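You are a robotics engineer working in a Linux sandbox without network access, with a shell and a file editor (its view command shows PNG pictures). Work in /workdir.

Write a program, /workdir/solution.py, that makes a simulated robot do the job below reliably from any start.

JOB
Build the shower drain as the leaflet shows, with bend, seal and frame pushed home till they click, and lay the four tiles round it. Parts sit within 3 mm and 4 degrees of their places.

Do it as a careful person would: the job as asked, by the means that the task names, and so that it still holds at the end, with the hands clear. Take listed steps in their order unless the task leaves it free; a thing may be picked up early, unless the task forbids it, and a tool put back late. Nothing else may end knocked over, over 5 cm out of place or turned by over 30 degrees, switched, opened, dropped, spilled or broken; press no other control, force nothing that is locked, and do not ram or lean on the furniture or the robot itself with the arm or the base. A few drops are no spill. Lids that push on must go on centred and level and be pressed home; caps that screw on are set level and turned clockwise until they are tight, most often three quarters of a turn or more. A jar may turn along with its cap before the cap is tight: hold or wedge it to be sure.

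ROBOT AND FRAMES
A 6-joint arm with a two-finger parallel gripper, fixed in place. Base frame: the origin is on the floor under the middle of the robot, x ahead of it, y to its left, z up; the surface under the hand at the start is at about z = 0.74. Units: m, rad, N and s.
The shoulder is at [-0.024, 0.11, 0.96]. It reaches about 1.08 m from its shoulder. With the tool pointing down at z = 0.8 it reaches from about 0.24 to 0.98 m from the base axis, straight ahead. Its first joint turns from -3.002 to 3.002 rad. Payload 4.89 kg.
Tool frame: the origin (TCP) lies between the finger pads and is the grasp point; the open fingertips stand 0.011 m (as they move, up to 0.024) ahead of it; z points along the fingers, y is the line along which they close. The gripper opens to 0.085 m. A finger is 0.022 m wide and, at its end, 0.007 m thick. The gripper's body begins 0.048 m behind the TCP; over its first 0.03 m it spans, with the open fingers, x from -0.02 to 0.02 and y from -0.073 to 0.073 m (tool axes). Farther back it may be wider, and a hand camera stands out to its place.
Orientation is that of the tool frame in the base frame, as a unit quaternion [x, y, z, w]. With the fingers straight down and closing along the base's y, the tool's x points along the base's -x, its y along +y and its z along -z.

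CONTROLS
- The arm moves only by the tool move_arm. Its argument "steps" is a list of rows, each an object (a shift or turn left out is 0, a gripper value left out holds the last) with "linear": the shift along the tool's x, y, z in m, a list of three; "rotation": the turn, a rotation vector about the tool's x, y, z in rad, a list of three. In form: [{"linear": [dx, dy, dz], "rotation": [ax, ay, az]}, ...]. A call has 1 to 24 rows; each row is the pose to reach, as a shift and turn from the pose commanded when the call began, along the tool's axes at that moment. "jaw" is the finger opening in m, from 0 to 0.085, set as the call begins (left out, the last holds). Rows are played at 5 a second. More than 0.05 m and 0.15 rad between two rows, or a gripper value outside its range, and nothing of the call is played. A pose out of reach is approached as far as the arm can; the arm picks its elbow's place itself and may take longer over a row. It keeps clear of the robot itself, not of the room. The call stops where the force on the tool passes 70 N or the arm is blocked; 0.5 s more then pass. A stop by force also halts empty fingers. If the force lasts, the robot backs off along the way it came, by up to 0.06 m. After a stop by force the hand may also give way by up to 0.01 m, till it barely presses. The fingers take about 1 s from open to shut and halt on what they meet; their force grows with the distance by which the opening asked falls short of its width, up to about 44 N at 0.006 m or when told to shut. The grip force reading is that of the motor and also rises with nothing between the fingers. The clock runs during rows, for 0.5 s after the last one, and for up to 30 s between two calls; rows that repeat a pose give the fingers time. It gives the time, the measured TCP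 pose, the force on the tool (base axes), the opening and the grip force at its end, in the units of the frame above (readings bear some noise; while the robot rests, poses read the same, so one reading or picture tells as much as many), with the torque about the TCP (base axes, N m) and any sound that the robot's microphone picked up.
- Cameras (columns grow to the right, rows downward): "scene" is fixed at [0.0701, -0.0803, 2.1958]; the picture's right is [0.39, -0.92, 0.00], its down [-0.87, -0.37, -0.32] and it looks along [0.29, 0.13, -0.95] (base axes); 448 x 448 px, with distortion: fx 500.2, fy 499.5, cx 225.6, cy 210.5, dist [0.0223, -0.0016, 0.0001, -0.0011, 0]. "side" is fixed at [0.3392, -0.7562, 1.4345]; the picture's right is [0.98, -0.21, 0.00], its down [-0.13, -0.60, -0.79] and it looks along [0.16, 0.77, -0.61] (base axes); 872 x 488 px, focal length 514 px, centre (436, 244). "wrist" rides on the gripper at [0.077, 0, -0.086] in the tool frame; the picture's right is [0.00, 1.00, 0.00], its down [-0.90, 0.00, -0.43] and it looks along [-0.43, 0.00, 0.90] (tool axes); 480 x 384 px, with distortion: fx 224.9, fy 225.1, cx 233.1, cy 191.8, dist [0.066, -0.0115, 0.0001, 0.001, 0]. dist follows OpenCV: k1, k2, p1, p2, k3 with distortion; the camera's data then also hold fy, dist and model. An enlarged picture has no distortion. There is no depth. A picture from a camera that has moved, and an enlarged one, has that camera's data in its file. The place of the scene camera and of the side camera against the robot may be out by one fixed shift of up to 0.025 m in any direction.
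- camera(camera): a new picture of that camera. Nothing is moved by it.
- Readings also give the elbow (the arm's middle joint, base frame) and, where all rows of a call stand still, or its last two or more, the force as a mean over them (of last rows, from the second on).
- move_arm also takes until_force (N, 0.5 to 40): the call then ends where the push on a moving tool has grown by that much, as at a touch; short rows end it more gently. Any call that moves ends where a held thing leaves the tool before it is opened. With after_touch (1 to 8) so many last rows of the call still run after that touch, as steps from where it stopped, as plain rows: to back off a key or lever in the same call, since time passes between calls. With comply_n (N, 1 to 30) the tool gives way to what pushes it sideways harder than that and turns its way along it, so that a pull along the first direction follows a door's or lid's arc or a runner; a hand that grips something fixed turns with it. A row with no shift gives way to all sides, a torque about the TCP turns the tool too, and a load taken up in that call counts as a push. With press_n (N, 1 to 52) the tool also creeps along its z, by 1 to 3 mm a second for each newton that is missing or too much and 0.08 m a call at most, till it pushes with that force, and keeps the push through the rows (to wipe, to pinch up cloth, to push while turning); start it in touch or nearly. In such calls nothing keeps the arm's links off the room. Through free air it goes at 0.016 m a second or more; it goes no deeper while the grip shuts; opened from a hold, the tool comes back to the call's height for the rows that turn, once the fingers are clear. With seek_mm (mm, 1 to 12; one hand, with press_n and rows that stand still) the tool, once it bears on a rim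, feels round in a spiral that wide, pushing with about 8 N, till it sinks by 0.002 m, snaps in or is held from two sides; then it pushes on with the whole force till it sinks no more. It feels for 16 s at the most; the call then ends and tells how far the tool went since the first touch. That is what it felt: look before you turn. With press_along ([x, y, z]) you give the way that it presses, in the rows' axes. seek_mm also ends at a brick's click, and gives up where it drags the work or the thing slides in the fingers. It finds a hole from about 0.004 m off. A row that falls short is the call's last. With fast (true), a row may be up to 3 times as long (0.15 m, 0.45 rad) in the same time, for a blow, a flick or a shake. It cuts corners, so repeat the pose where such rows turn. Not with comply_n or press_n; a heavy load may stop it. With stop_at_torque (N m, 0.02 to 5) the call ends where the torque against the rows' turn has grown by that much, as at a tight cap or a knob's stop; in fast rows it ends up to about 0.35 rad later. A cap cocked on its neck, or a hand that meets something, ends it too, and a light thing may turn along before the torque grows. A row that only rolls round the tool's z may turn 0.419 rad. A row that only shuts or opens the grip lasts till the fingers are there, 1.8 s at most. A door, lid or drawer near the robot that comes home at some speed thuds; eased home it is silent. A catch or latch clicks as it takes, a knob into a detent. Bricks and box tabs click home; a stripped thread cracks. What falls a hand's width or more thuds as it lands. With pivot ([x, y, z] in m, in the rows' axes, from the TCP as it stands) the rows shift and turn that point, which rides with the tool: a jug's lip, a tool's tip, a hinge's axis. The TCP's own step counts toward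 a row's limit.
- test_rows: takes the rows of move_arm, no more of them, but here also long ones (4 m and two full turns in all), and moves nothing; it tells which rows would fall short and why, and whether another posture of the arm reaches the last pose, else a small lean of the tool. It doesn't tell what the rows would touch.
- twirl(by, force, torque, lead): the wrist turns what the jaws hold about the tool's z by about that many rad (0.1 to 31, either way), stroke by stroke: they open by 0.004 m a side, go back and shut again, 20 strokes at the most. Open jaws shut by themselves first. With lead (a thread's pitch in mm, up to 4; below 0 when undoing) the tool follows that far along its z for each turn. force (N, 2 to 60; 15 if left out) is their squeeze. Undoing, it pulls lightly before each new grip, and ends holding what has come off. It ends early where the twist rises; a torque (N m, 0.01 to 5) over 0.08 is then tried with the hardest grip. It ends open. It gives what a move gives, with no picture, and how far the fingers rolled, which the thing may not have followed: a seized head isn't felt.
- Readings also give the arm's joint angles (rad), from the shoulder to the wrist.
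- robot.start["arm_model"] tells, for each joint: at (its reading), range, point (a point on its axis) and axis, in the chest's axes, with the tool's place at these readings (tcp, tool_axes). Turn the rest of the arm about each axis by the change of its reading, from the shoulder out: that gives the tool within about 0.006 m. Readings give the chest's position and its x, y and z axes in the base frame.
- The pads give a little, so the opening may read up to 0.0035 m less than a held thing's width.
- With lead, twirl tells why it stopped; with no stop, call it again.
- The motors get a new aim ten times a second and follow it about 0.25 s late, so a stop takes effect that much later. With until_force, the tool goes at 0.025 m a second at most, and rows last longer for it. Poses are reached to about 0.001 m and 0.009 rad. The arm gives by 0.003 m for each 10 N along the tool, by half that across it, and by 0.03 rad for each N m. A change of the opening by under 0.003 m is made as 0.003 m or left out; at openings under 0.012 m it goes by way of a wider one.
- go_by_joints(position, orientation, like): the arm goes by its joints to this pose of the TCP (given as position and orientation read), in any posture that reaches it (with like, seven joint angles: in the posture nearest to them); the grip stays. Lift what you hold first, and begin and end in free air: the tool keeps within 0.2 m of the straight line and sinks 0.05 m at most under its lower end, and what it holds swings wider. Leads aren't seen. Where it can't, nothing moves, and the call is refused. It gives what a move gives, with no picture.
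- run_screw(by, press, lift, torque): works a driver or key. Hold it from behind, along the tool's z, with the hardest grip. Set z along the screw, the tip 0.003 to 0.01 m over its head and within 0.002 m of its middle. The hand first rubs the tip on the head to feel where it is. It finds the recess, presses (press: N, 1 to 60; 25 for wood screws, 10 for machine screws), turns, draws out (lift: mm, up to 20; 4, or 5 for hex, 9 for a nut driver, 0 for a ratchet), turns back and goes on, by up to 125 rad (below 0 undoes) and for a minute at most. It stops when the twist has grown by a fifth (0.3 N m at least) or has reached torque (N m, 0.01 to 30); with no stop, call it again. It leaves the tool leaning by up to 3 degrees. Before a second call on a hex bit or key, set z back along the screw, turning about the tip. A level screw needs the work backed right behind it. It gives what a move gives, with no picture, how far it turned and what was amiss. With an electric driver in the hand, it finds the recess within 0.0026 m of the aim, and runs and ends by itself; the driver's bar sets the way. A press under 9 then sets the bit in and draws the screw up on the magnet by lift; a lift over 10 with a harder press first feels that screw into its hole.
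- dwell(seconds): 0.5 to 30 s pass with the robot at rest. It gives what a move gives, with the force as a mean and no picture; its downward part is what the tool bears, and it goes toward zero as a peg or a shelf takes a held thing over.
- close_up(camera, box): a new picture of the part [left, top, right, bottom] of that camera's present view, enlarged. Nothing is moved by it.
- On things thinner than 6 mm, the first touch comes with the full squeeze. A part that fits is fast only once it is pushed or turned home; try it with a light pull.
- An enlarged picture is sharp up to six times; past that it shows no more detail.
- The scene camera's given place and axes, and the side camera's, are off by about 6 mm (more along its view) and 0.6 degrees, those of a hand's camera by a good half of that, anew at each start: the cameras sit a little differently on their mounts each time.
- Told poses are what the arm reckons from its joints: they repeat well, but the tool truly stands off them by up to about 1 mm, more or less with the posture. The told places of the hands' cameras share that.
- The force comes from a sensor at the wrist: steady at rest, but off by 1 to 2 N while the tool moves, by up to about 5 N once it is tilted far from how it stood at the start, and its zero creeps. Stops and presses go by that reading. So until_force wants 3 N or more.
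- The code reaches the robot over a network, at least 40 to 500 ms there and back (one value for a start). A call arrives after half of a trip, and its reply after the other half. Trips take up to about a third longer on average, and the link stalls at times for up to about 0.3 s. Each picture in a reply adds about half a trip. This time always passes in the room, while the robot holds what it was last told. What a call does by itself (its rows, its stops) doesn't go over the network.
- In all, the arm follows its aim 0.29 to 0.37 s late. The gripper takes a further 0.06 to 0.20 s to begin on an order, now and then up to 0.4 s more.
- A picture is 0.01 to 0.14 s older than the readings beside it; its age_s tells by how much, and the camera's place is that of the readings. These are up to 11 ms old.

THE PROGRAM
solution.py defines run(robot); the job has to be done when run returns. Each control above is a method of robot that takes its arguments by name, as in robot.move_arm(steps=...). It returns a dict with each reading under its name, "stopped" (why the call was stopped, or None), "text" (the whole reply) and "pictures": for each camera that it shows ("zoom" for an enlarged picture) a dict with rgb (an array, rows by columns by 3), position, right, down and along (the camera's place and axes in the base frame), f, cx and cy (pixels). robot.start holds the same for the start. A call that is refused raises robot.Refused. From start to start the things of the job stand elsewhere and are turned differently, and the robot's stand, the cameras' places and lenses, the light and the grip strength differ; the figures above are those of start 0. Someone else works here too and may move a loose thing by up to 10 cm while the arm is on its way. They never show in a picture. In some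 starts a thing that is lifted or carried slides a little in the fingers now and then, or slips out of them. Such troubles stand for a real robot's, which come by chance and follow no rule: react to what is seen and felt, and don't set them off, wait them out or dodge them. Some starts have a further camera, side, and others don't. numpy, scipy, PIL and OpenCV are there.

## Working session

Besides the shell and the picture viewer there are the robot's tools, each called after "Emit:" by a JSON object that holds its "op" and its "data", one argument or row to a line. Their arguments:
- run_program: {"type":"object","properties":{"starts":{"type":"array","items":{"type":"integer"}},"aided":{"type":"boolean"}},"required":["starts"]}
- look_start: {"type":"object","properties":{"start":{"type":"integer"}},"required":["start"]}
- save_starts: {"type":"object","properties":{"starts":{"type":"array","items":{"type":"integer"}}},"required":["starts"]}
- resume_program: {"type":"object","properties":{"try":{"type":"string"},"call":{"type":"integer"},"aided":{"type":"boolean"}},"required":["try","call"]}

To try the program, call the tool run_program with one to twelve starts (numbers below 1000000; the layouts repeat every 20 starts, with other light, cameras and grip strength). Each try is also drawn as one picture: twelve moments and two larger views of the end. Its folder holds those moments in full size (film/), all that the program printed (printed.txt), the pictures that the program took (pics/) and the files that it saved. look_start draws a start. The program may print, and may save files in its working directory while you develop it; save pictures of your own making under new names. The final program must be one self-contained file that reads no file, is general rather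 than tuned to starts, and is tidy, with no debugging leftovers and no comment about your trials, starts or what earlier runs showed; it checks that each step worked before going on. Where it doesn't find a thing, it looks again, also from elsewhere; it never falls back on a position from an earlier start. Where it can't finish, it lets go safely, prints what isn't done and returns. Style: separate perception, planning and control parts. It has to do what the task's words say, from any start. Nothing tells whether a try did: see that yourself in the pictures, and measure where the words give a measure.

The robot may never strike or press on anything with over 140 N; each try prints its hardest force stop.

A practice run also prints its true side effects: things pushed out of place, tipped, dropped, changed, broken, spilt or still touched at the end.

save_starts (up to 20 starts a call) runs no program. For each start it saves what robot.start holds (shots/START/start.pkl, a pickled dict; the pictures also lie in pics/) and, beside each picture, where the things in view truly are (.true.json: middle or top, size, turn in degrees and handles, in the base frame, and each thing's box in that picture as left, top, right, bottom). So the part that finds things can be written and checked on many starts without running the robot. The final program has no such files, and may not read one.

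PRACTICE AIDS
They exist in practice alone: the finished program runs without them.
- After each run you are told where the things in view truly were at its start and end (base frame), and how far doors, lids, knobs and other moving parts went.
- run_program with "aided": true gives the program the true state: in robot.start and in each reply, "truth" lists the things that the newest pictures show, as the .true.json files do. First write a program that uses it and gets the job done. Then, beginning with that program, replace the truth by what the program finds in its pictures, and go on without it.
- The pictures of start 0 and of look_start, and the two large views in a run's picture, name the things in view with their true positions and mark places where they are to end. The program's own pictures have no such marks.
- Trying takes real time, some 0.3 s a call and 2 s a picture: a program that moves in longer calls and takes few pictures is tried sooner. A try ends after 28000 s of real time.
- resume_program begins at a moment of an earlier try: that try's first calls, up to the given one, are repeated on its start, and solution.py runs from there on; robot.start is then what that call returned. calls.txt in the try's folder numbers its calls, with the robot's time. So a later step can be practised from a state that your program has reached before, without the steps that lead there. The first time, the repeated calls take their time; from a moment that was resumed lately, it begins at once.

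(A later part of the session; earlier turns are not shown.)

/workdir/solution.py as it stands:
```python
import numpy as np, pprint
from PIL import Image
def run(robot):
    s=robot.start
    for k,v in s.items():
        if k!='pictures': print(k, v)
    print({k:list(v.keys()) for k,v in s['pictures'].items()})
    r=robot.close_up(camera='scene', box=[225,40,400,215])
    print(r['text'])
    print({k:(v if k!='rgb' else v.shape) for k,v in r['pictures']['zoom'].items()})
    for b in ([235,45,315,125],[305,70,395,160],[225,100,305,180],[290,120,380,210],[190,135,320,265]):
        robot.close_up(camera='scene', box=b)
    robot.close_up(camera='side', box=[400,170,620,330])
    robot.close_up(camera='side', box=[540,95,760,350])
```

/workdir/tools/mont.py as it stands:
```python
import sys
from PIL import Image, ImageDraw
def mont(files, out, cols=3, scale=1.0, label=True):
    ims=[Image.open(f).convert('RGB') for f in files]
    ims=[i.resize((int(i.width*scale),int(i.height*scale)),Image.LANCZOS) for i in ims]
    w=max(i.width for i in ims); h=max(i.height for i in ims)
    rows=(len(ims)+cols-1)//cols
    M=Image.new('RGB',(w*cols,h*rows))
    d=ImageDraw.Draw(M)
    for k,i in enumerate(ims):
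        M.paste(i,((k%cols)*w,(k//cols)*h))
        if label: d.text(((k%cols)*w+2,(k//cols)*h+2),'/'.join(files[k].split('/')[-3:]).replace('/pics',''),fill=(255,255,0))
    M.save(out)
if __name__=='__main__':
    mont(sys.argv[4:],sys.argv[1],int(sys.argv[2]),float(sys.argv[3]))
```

View /workdir/tmp/a.png

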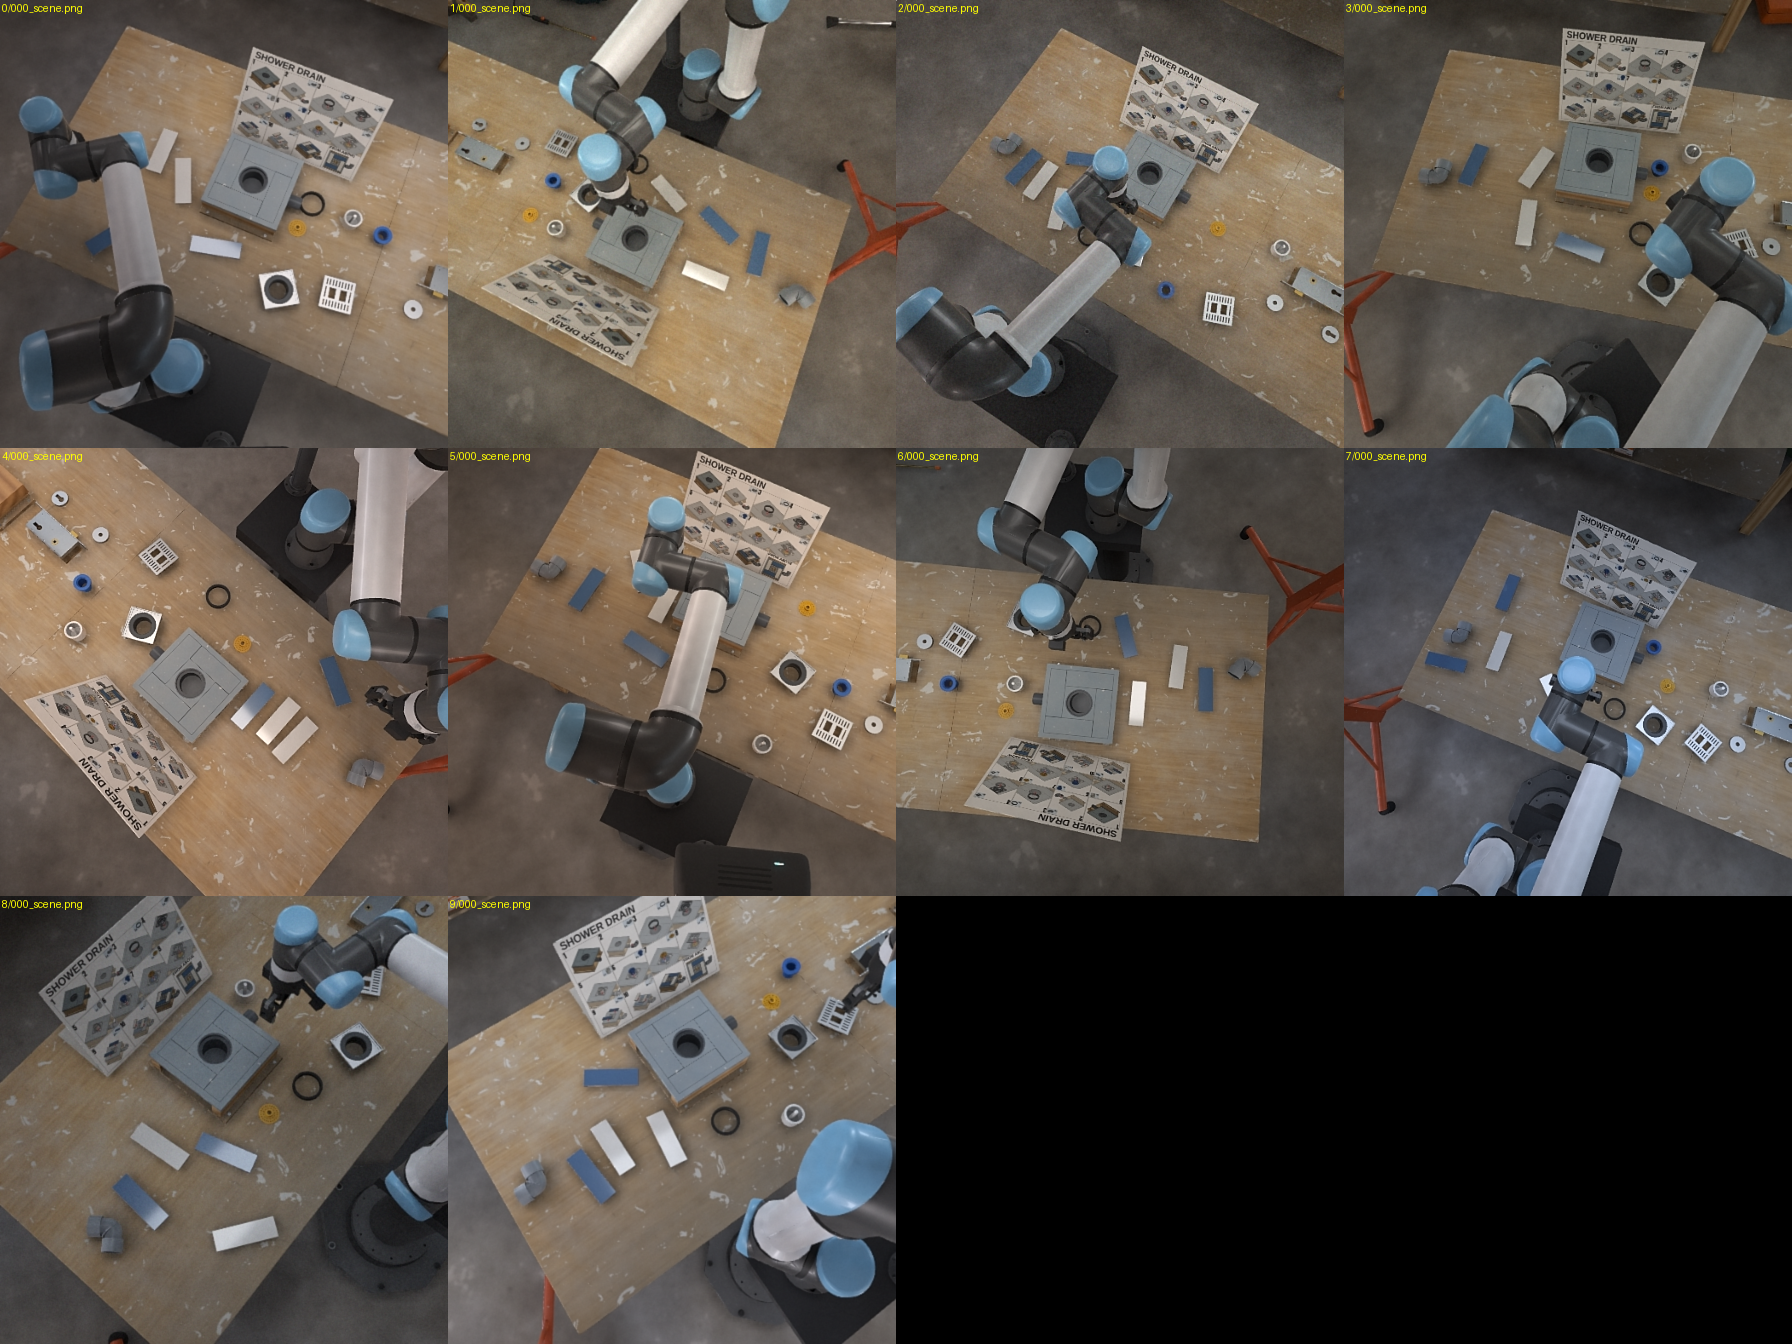

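View /workdir/tmp/b.png

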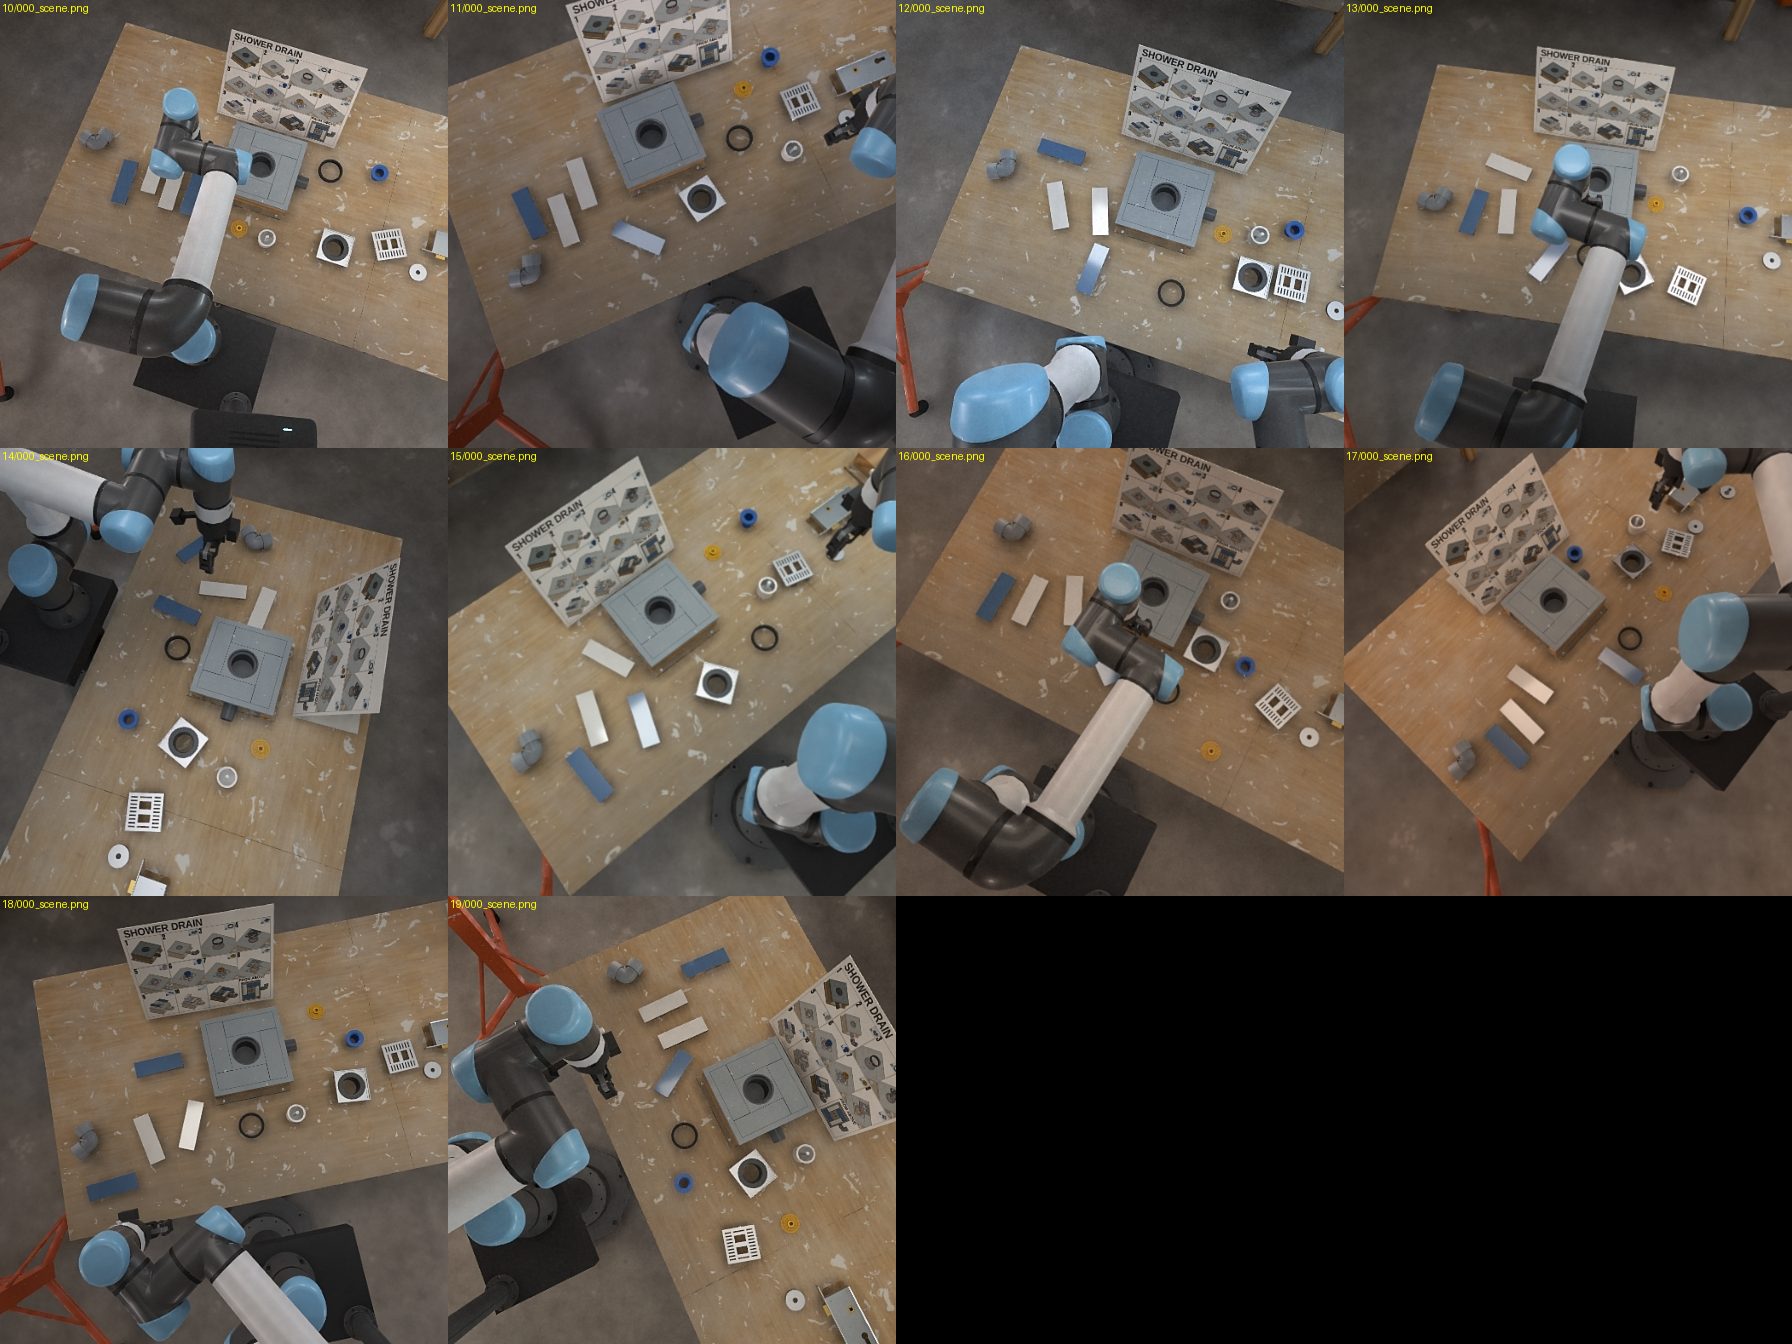

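```bash
cd /workdir && cat > tmp/m.py <<'E'
import pickle, numpy as np, json,glob
T={}
for s in range(20):
    th={}
    for f in glob.glob(f'shots/{s}/pics/*.true.json'):
        for t in json.load(open(f))['things']:
            th[(t['name'],tuple(t['centre']))]=t
    T[s]=list(th.values())
names=sorted({t['name'] for s in T for t in T[s]})
for n in names:
    A=[(s,t) for s in T for t in T[s] if t['name']==n]
    C=np.array([t['centre'] for s,t in A])
    print(n,len(A),C.min(0),C.max(0),{tuple(t['size']) for s,t in A},{t['tilt'] for s,t in A},{tuple(t['foot_top_z']) for s,t in A}, set(k for s,t in A for k in t), 'r',np.hypot(C[:,0],C[:,1]).min().round(2),np.hypot(C[:,0],C[:,1]).max().round(2))
print([(s,t['yaw']) for s in T for t in T[s] if t['name']=='waste bend'])
print([(s,t['centre'][:2]) for s in T for t in T[s] if t['name']=='drain grate'])
E
python3 tmp/m.py; for s in 1 2 3; do cat shots/$s/pics/000_wrist.json; echo; done
```

```text
blue floor tile 40 [ 0.318 -0.26   0.745] [0.896 0.598 0.745] {(0.153, 0.05, 0.01)} {0} {(0.74, 0.75)} {'box', 'tilt', 'size', 'name', 'yaw', 'centre', 'foot_top_z'} r 0.34 0.99
dip tube 20 [ 0.367 -0.624  0.761] [ 0.84  -0.106  0.761] {(0.055, 0.055, 0.042)} {0} {(0.74, 0.782)} {'box', 'tilt', 'size', 'name', 'yaw', 'centre', 'foot_top_z'} r 0.45 0.94
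drain frame 20 [ 0.232 -0.392  0.76 ] [ 0.666 -0.026  0.76 ] {(0.105, 0.105, 0.04)} {0} {(0.74, 0.78)} {'box', 'tilt', 'size', 'name', 'yaw', 'centre', 'foot_top_z'} r 0.4 0.69
drain grate 20 [ 0.183 -0.66   0.76 ] [ 0.671 -0.325  0.76 ] {(0.094, 0.094, 0.005)} {0} {(0.758, 0.763)} {'box', 'tilt', 'size', 'name', 'yaw', 'centre', 'foot_top_z'} r 0.53 0.8
grate rest 7 [ 0.183 -0.66   0.749] [ 0.671 -0.325  0.749] {(0.08, 0.07, 0.018)} {0} {(0.74, 0.758)} {'box', 'tilt', 'size', 'name', 'yaw', 'centre', 'foot_top_z'} r 0.61 0.8
hair sieve 20 [ 0.391 -0.562  0.746] [0.835 0.153 0.746] {(0.054, 0.054, 0.012)} {0} {(0.74, 0.752)} {'box', 'tilt', 'size', 'name', 'yaw', 'centre', 'foot_top_z'} r 0.43 0.88
lip seal 20 [ 0.36  -0.447  0.746] [0.709 0.104 0.746] {(0.08, 0.08, 0.012)} {0} {(0.74, 0.752)} {'box', 'tilt', 'size', 'name', 'yaw', 'centre', 'foot_top_z'} r 0.38 0.75
rose cover 5 [ 0.468 -0.645  0.745] [ 0.568 -0.545  0.745] {(0.054, 0.054, 0.009)} {0} {(0.74, 0.749)} {'box', 'tilt', 'size', 'name', 'yaw', 'centre', 'foot_top_z'} r 0.72 0.83
shower drain leaflet 4 [ 0.885 -0.027  0.873] [0.961 0.133 0.873] {(0.42, 0.193, 0.265)} {0} {(0.74, 1.005)} {'box', 'tilt', 'size', 'name', 'yaw', 'centre', 'foot_top_z'} r 0.89 0.97
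trap cup 20 [ 0.269 -0.748  0.772] [ 0.854 -0.078  0.772] {(0.055, 0.055, 0.065)} {0} {(0.74, 0.805)} {'box', 'tilt', 'size', 'name', 'yaw', 'centre', 'foot_top_z'} r 0.34 0.92
waste bend 20 [ 0.473 -0.013  0.765] [0.931 0.645 0.765] {(0.05, 0.085, 0.085)} {90} {(0.74, 0.79)} {'box', 'tilt', 'size', 'name', 'yaw', 'centre', 'foot_top_z'} r 0.7 0.93
white floor tile 40 [ 0.33  -0.299  0.745] [0.812 0.432 0.745] {(0.153, 0.05, 0.01)} {0} {(0.74, 0.75)} {'box', 'tilt', 'size', 'name', 'yaw', 'centre', 'foot_top_z'} r 0.42 0.86
[(0, 48.0), (1, 17.0), (2, 48.0), (3, 0.0), (4, 67.0), (5, 39.0), (6, 16.0), (7, 56.0), (8, 83.0), (9, 43.0), (10, 30.0), (11, 31.0), (12, 68.0), (13, 28.0), (14, 81.0), (15, 39.0), (16, 40.0), (17, 35.0), (18, 71.0), (19, 77.0)]
[(0, [0.418, -0.327]), (1, [0.407, -0.404]), (2, [0.504, -0.393]), (3, [0.183, -0.66]), (4, [0.396, -0.345]), (5, [0.401, -0.383]), (6, [0.553, -0.475]), (7, [0.577, -0.376]), (8, [0.514, -0.325]), (9, [0.527, -0.502]), (10, [0.523, -0.485]), (11, [0.671, -0.432]), (12, [0.555, -0.452]), (13, [0.499, -0.337]), (14, [0.496, -0.476]), (15, [0.608, -0.444]), (16, [0.606, -0.379]), (17, [0.473, -0.441]), (18, [0.629, -0.5]), (19, [0.548, -0.345])]
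{"position": [0.5297, 0.008, 1.1468], "right": [-0.0005, 1.0, 0.0015], "down": [0.9025, -0.0001, 0.4308], "along": [0.4308, 0.0016, -0.9024], "f": 224.9, "cx": 233.1, "cy": 191.8, "fy": 225.1, "dist": [0.066, -0.0115, 0.0001, 0.001, 0], "model": "radial", "age_s": 0.02}
{"position": [0.4829, 0.0364, 1.1445], "right": [0.0002, 1.0, 0.0005], "down": [0.9032, -0.0005, 0.4294], "along": [0.4294, 0.0004, -0.9032], "f": 224.9, "cx": 233.1, "cy": 191.8, "fy": 225.1, "dist": [0.066, -0.0115, 0.0001, 0.001, 0], "model": "radial", "age_s": 0.044}
{"position": [0.2346, -0.4101, 1.1648], "right": [0.0007, 1.0, 0.0011], "down": [0.9034, -0.0011, 0.4287], "along": [0.4287, 0.0007, -0.9034], "f": 224.9, "cx": 233.1, "cy": 191.8, "fy": 225.1, "dist": [0.066, -0.0115, 0.0001, 0.001, 0], "model": "radial", "age_s": 0.093}
```

Emit:
{"op": "look_start", "data": {
  "start": 3
}}

```text
t: 0.0
position: [0.3109, -0.4099, 1.0785]
orientation: [0.0, 1.0, 0.001, -0.001]
ft_force: [0.0, 0.0, 0.0]
torque: [0.0, 0.0, 0.0]
opening: 0.0853
grip_force: 0.0
joint angles: [-1.304, -0.059, 0.0, 1.792, 1.731, 1.571, -1.304]
elbow: [0.0601, 0.0258, 1.3841]
chest position: [-0.0, 0.0, 0.9601]
chest axes: [[1.0, 0.0, 0.0], [0.0, 1.0, 0.0], [0.0, 0.0, 1.0]]
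pictures: runs/003_start3/pics/000_scene.png, runs/003_start3/pics/000_wrist.png, runs/003_start3/pics/000_side.png
```

View /workdir/runs/003_start3/pics/000_side.png

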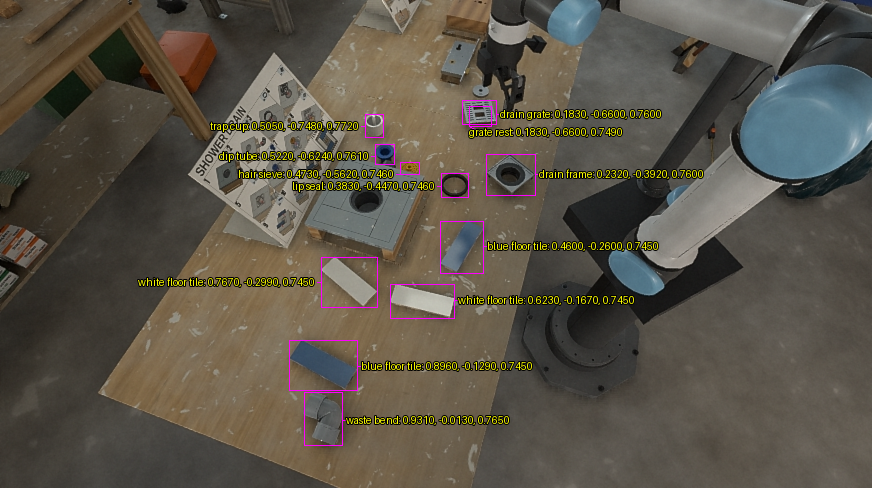

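```bash
cd /workdir && cat > tools/base.py <<'E'
import numpy as np, pickle, time
from scipy.spatial.transform import Rotation as Rot
def down(yaw):
    c,s=np.cos(yaw),np.sin(yaw)
    return np.array([[-c,-s,0],[-s,c,0],[0,0,-1.]])
CAM=np.array([0.077,0,-0.086]); ALONG=np.array([-0.429,0,0.903])
class A:
    def __init__(s,robot):
        s.robot=robot; s.r=robot.start; s.log=[]
    @property
    def p(s): return np.array(s.r['position'])
    @property
    def R(s): return Rot.from_quat(s.r['orientation']).as_matrix()
    def go(s,p,R=None,step=0.045,astep=0.14,hold=0,**kw):
        R=s.R if R is None else R
        while True:
            d=s.R.T@(np.array(p)-s.p); w=Rot.from_matrix(s.R.T@R).as_rotvec()
            n=int(max(1,np.ceil(np.linalg.norm(d)/step),np.ceil(np.linalg.norm(w)/astep)))
            m=min(n,24-hold)
            rows=[dict(linear=(d*(i+1)/n).tolist(),rotation=(w*(i+1)/n).tolist()) for i in range(m)]
            rows+= [rows[-1]]*hold
            s.r=s.robot.move_arm(steps=rows,**kw)
            if m==n or s.r['stopped']: return s.r
    def look(s,target,yaw,dist,pitch=0.0):
        R=down(yaw)@Rot.from_rotvec([0,pitch,0]).as_matrix()
        a=Rot.from_rotvec([0,0.25,0]).apply(ALONG)
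        p=np.array(target)-R@(CAM+a*dist)
        return s.go(p,R,hold=1)
    def snap(s,name,target=None,rad=0.05):
        r=s.robot.camera(camera='wrist'); c=r['pictures']['wrist']
        out=dict(name=name,full=dict(c),position=s.r['position'],orientation=s.r['orientation'],truth=r.get('truth'))
        if target is not None:
            v=np.array(target)-c['position']; z=v@c['along']
            u=c['cx']+c['f']*(v@c['right'])/z; w=c['cy']+c['f']*(v@c['down'])/z
            h=c['f']*rad/z
            b=[max(0,u-1.25*h),max(0,w-h),min(480,u+1.25*h),min(384,w+h)]
            r=s.robot.close_up(camera='wrist',box=[int(x) for x in b])
            out['zoom']=dict(r['pictures']['zoom']); out['box']=b
        s.log.append(out)
        return out
    def save(s,name='log.pkl'):
        pickle.dump(s.log,open(name,'wb'))
E
cat tools/base.py > solution.py; cat >> solution.py <<'E'
def run(robot):
    a=A(robot)
    T={t['name']:t for t in robot.start['truth']}
    t0=time.time()
    r=a.go([0.5,0.1,1.08])
    print(r['text'],list(r['pictures']),time.time()-t0, type(r['pictures']), list(r))
    B=[0.64,0.03,0.83]
    for yaw,d,pitch in [(0,0.3,0.18),(1.57,0.3,0),(-1.57,0.3,0),(-2.8,0.33,0.3),(0,0.25,-0.3),(0,0.4,0)]:
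        r=a.look(B,yaw,d,pitch); print(r['position'],r['stopped'],r['joint angles'])
        a.snap('board',B,0.16)
        a.snap('hole',B,0.06)
    r=robot.camera(camera='wrist'); print(r['text'],list(r))
    for n in ['waste bend','lip seal','trap cup','dip tube','hair sieve','drain grate','drain frame']:
        c=T[n]['centre']
        for yaw,d,pitch in [(0,0.25,0.18),(0,0.27,-0.45)]:
            a.go([a.p[0],a.p[1],max(a.p[2],0.95)])
            if pitch>0: a.go([c[0],c[1],0.95],down(0))
            r=a.look(c,yaw,d,pitch); print(n,r['position'],r['stopped'])
            a.snap(n,c,max(T[n]['size'])*0.75)
    a.save()
E
```

```text
(no output)
```

Emit:
{"op": "run_program", "data": {
  "starts": [0],
  "aided": true
}}

```text
start 0: the program ran to its end; ended at 81 s after 95 calls; force stops 0; side effects: none; picture: runs/004_start0/film.png
truly, at the start (base frame, m): trap cup middle [0.65, -0.293, 0.772], turned 42.0 degrees; dip tube middle [0.636, -0.391, 0.761], turned 81.0 degrees; hair sieve middle [0.568, -0.15, 0.746], turned -88.0 degrees; drain grate middle [0.418, -0.327, 0.76], turned -82.0 degrees; blue floor tile middle [0.321, 0.36, 0.745], turned -32.0 degrees; white floor tile middle [0.57, 0.236, 0.745], turned 25.0 degrees; blue floor tile middle [0.412, 0.056, 0.745], turned 104.0 degrees; white floor tile middle [0.637, 0.339, 0.745], turned 3.0 degrees; waste bend middle [0.536, 0.534, 0.765], turned 48.0 degrees; lip seal middle [0.659, -0.164, 0.746], turned -95.0 degrees; drain frame middle [0.363, -0.164, 0.76], turned -58.0 degrees
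truly, at the end (base frame, m): trap cup middle [0.65, -0.293, 0.772], turned 42.0 degrees; dip tube middle [0.636, -0.391, 0.761], turned 81.0 degrees; hair sieve middle [0.568, -0.15, 0.746], turned -88.0 degrees; drain grate middle [0.418, -0.327, 0.76], turned -82.0 degrees; blue floor tile middle [0.321, 0.36, 0.745], turned -32.0 degrees; white floor tile middle [0.57, 0.236, 0.745], turned 25.0 degrees; blue floor tile middle [0.412, 0.056, 0.745], turned 104.0 degrees; white floor tile middle [0.637, 0.339, 0.745], turned 3.0 degrees; waste bend middle [0.536, 0.534, 0.765], turned 48.0 degrees; lip seal middle [0.659, -0.164, 0.746], turned -95.0 degrees; drain frame middle [0.363, -0.164, 0.76], turned -58.0 degrees; grate rest middle [0.418, -0.327, 0.749], turned -82.0 degrees
t: 2.3
position: [0.5005, 0.0993, 1.0804]
orientation: [0.0, 1.0, 0.003, 0.0]
ft_force: [-0.3, 0.3, 0.2]
torque: [-0.05, -0.03, 0.0]
opening: 0.0852
grip_force: 0.0
joint angles: [-0.082, -0.134, 0.0, 1.855, 1.721, 1.566, -0.082]
elbow: [0.0039, 0.0119, 1.381]
joints allow a turn about the tool's z of: [3.142, -2.967]
chest position: [0.0001, 0.0001, 0.96]
chest axes: [[1.0, -0.0001, 0.0], [0.0001, 1.0, 0.0], [0.0, 0.0, 1.0]] [] 0.9524271488189697 <class 'dict'> ['stopped', 'text', 't', 'position', 'orientation', 'ft_force', 'torque', 'opening', 'grip_force', 'joint angles', 'elbow', "joints allow a turn about the tool's z of", 'chest position', 'chest axes', 'truth', 'pictures']
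[0.6962, 0.0307, 1.0306] None [-0.152, 0.438, 0.0, 1.281, 1.543, 1.6, -0.15]
[0.6396, 0.0493, 1.0395] None [-0.147, 0.202, 0.0, 1.613, 1.817, 1.573, -1.717]
[0.6404, 0.0107, 1.0381] None [-0.216, 0.201, 0.0, 1.618, 1.819, 1.567, 1.354]
[0.5615, 0.0026, 1.053] None [-0.365, -0.136, 0.0, 2.019, 2.117, 1.375, 2.463]
[0.6199, 0.0297, 0.99] None [-0.213, 0.079, 0.0, 2.002, 2.375, 1.517, -0.208]
[0.6402, 0.0293, 1.1369] None [-0.185, 0.171, 0.0, 1.4, 1.573, 1.566, -0.185]
taken ['stopped', 'text', 'taken', 'truth', 'pictures']
waste bend [0.5932, 0.5337, 0.9163] None
waste bend [0.4809, 0.5337, 0.9377] None
lip seal [0.7163, -0.1637, 0.8972] None
lip seal [0.6044, -0.1633, 0.9177] None
trap cup [0.7074, -0.2935, 0.9239] None
trap cup [0.5949, -0.2929, 0.944] None
dip tube [0.6927, -0.3905, 0.913] None
dip tube [0.5806, -0.3916, 0.9332] None
hair sieve [0.6256, -0.1494, 0.8968] None
hair sieve [0.5126, -0.1504, 0.9177] None
drain grate [0.4752, -0.3272, 0.9111] None
drain grate [0.3627, -0.3268, 0.9317] None
drain frame [0.4202, -0.1638, 0.911] None
drain frame [0.3084, -0.1644, 0.9324] None
```

```bash
cd /workdir; ls runs/004_start0 ; ls runs/004_start0/pics | grep png | tr '\n' ' '; P=runs/004_start0/pics; python3 tools/mont.py tmp/a.png 3 1.0 $P/001_wrist.png $P/002_zoom.png $P/004_zoom.png $P/005_wrist.png $P/006_zoom.png $P/008_zoom.png $P/017_wrist.png $P/018_zoom.png $P/020_zoom.png; python3 tools/mont.py tmp/b.png 4 1.0 $(ls $P/*zoom.png | tail -14)
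```

```text
calls.txt
film
film.png
log.pkl
pics
printed.txt
solution.py
000_scene.png 000_side.png 000_wrist.png 003_wrist.png 004_zoom.png 005_wrist.png 006_zoom.png 009_wrist.png 010_zoom.png 011_wrist.png 012_zoom.png 015_wrist.png 016_zoom.png 017_wrist.png 018_zoom.png 020_wrist.png 021_zoom.png 022_wrist.png 023_zoom.png 026_wrist.png 027_zoom.png 028_wrist.png 029_zoom.png 031_wrist.png 032_zoom.png 033_wrist.png 034_zoom.png 035_wrist.png 040_wrist.png 041_zoom.png 044_wrist.png 045_zoom.png 051_wrist.png 052_zoom.png 055_wrist.png 056_zoom.png 061_wrist.png 062_zoom.png 065_wrist.png 066_zoom.png 071_wrist.png 072_zoom.png 076_wrist.png 077_zoom.png 081_wrist.png 082_zoom.png 086_wrist.png 087_zoom.png 092_wrist.png 093_zoom.png 096_wrist.png 097_zoom.png 102_wrist.png 103_zoom.png 106_wrist.png 107_zoom.png Traceback (most recent call last):
  File "/workdir/tools/mont.py", line 15, in <module>
    mont(sys.argv[4:],sys.argv[1],int(sys.argv[2]),float(sys.argv[3]))
    ~~~~^^^^^^^^^^^^^^^^^^^^^^^^^^^^^^^^^^^^^^^^^^^^^^^^^^^^^^^^^^^^^^
  File "/workdir/tools/mont.py", line 4, in mont
    ims=[Image.open(f).convert('RGB') for f in files]
         ~~~~~~~~~~^^^
    fp = builtins.open(filename, "rb")
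FileNotFoundError: [Errno 2] No such file or directory: 'runs/004_start0/pics/001_wrist.png'
```

View /workdir/tmp/a.png

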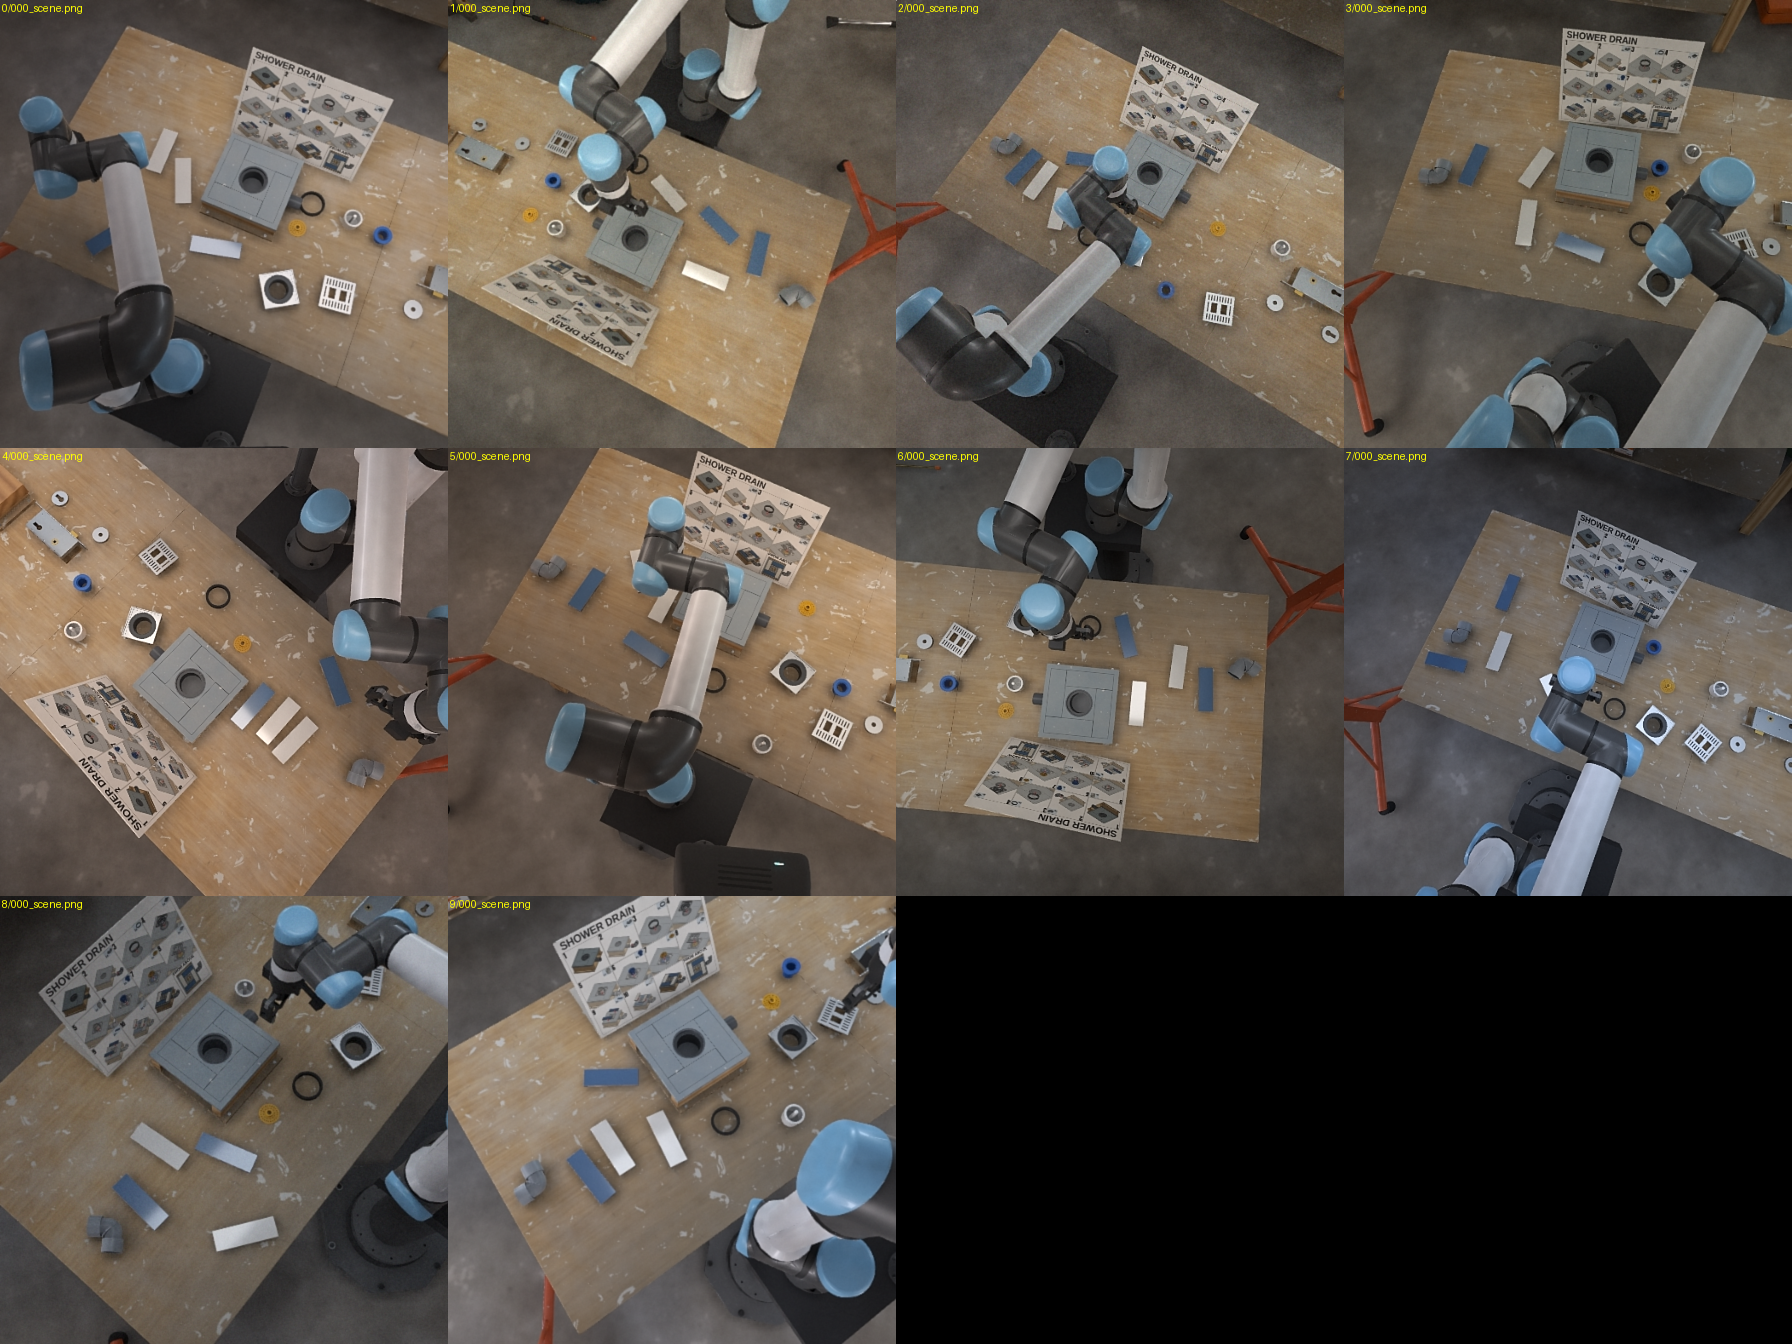

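View /workdir/tmp/b.png

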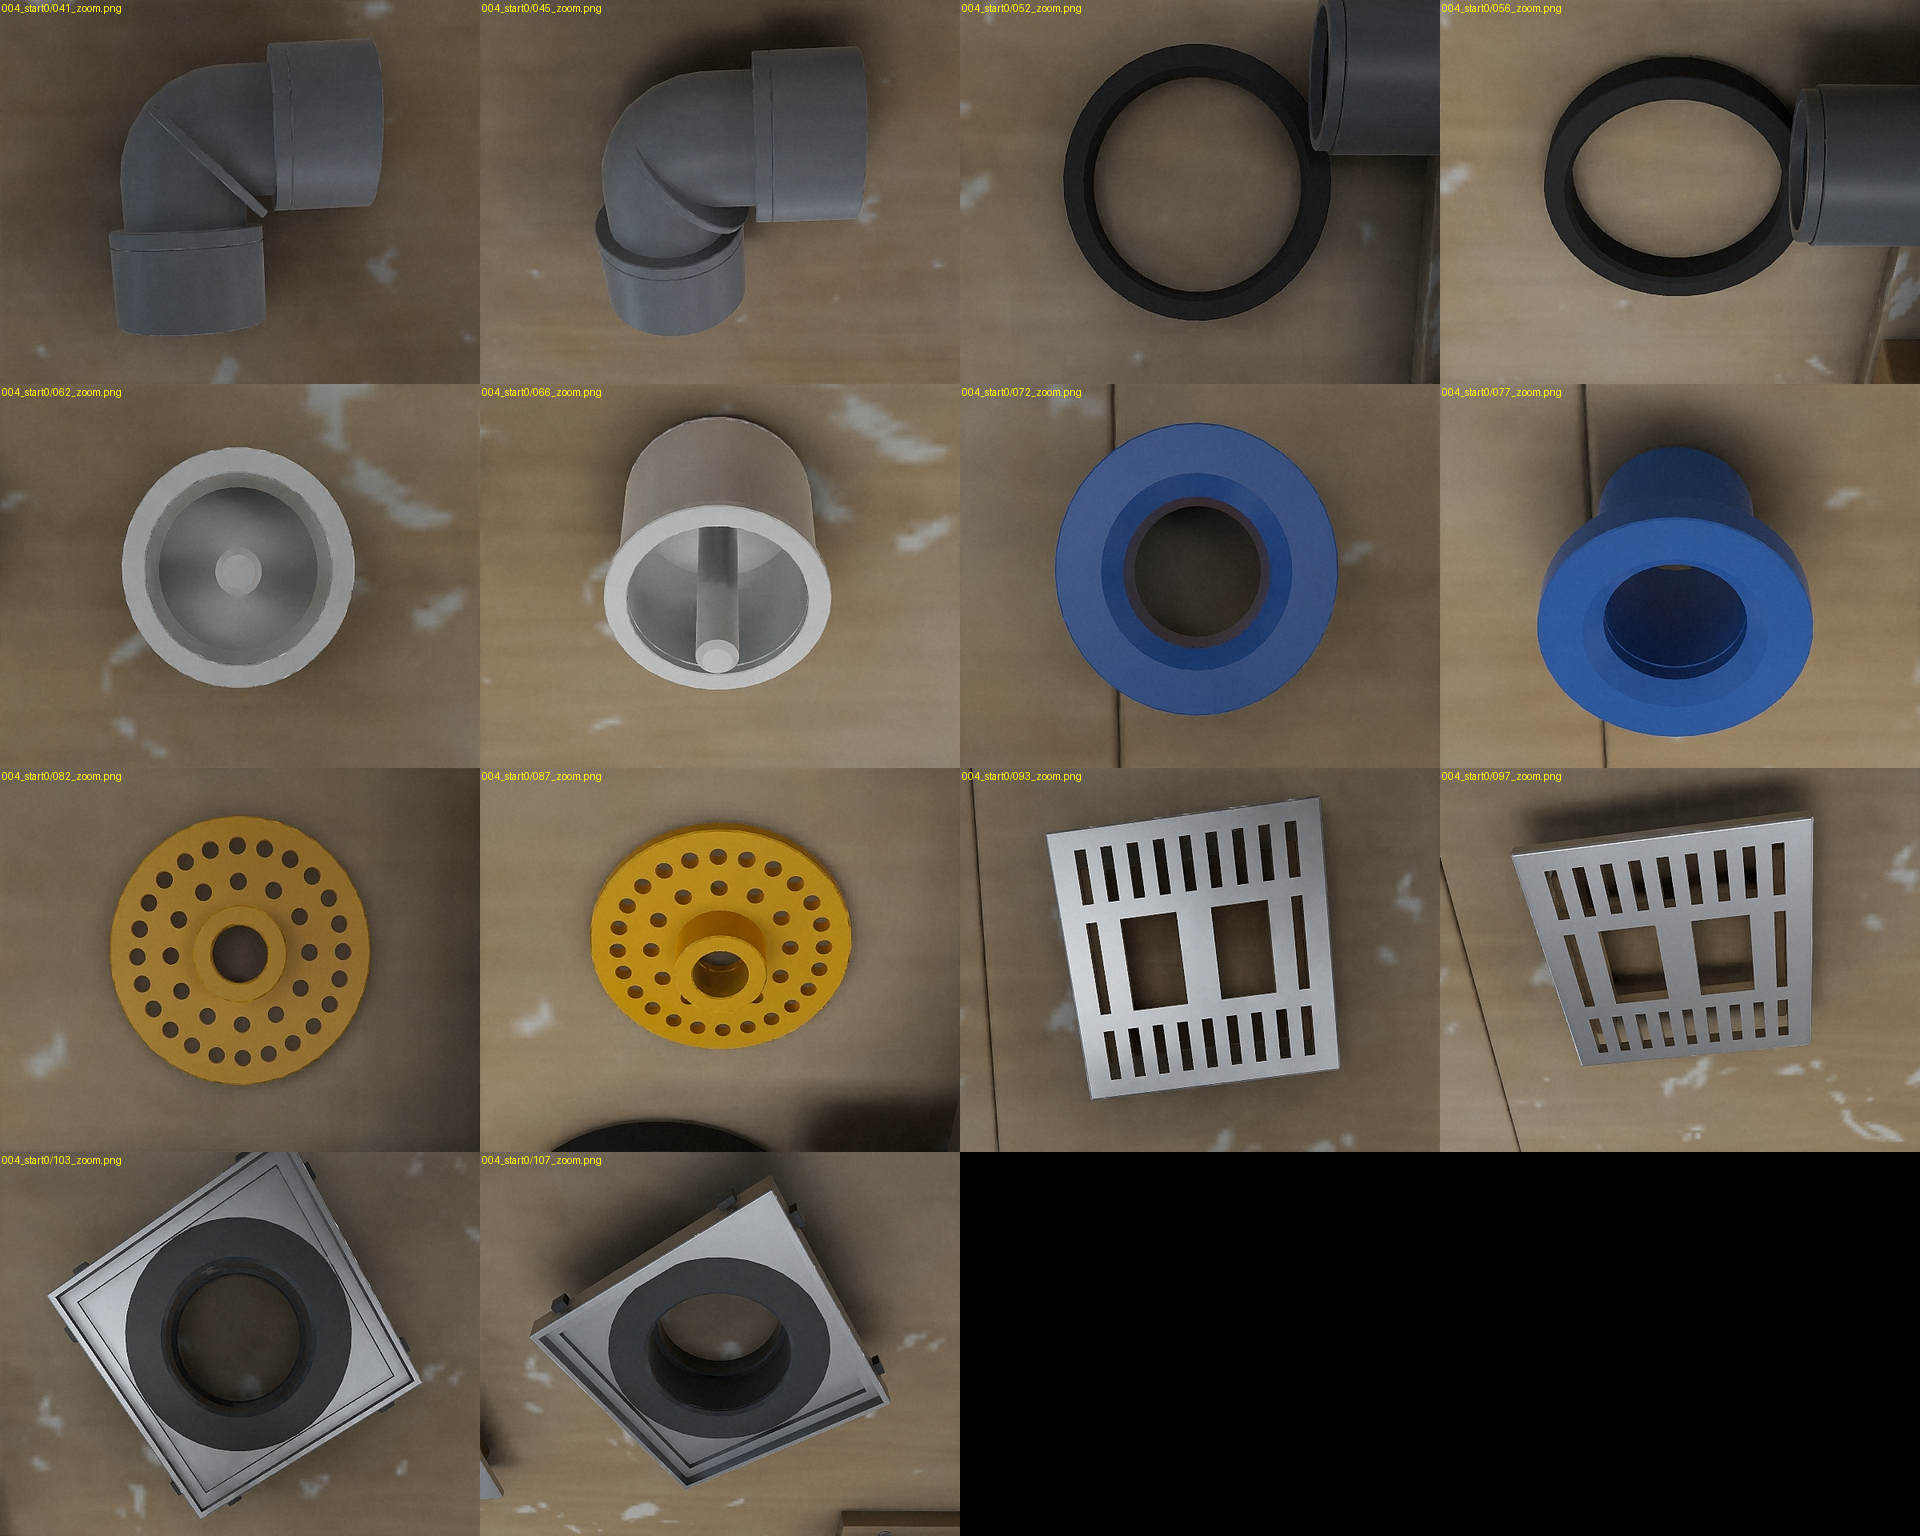

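```bash
cd /workdir && P=runs/004_start0/pics; python3 tools/mont.py tmp/a.png 3 1.0 $P/003_wrist.png $P/004_zoom.png $P/006_zoom.png $P/009_wrist.png $P/010_zoom.png $P/012_zoom.png $P/026_wrist.png $P/027_zoom.png $P/029_zoom.png; cat $P/004_zoom.json $P/003_wrist.json
```

```text
{"position": [0.6358, 0.0314, 1.1295], "right": [-0.0013, 1.0, -0.0027], "down": [0.9651, 0.002, 0.2619], "along": [0.2619, -0.0023, -0.9651], "f": 358.2, "cx": 242.0, "cy": 279.1, "age_s": 0.05}{"position": [0.6359, 0.0314, 1.1294], "right": [-0.0013, 1.0, -0.0026], "down": [0.9652, 0.0019, 0.2613], "along": [0.2613, -0.0022, -0.9652], "f": 224.9, "cx": 233.1, "cy": 191.8, "fy": 225.1, "dist": [0.066, -0.0115, 0.0001, 0.001, 0], "model": "radial", "age_s": 0.044}
```

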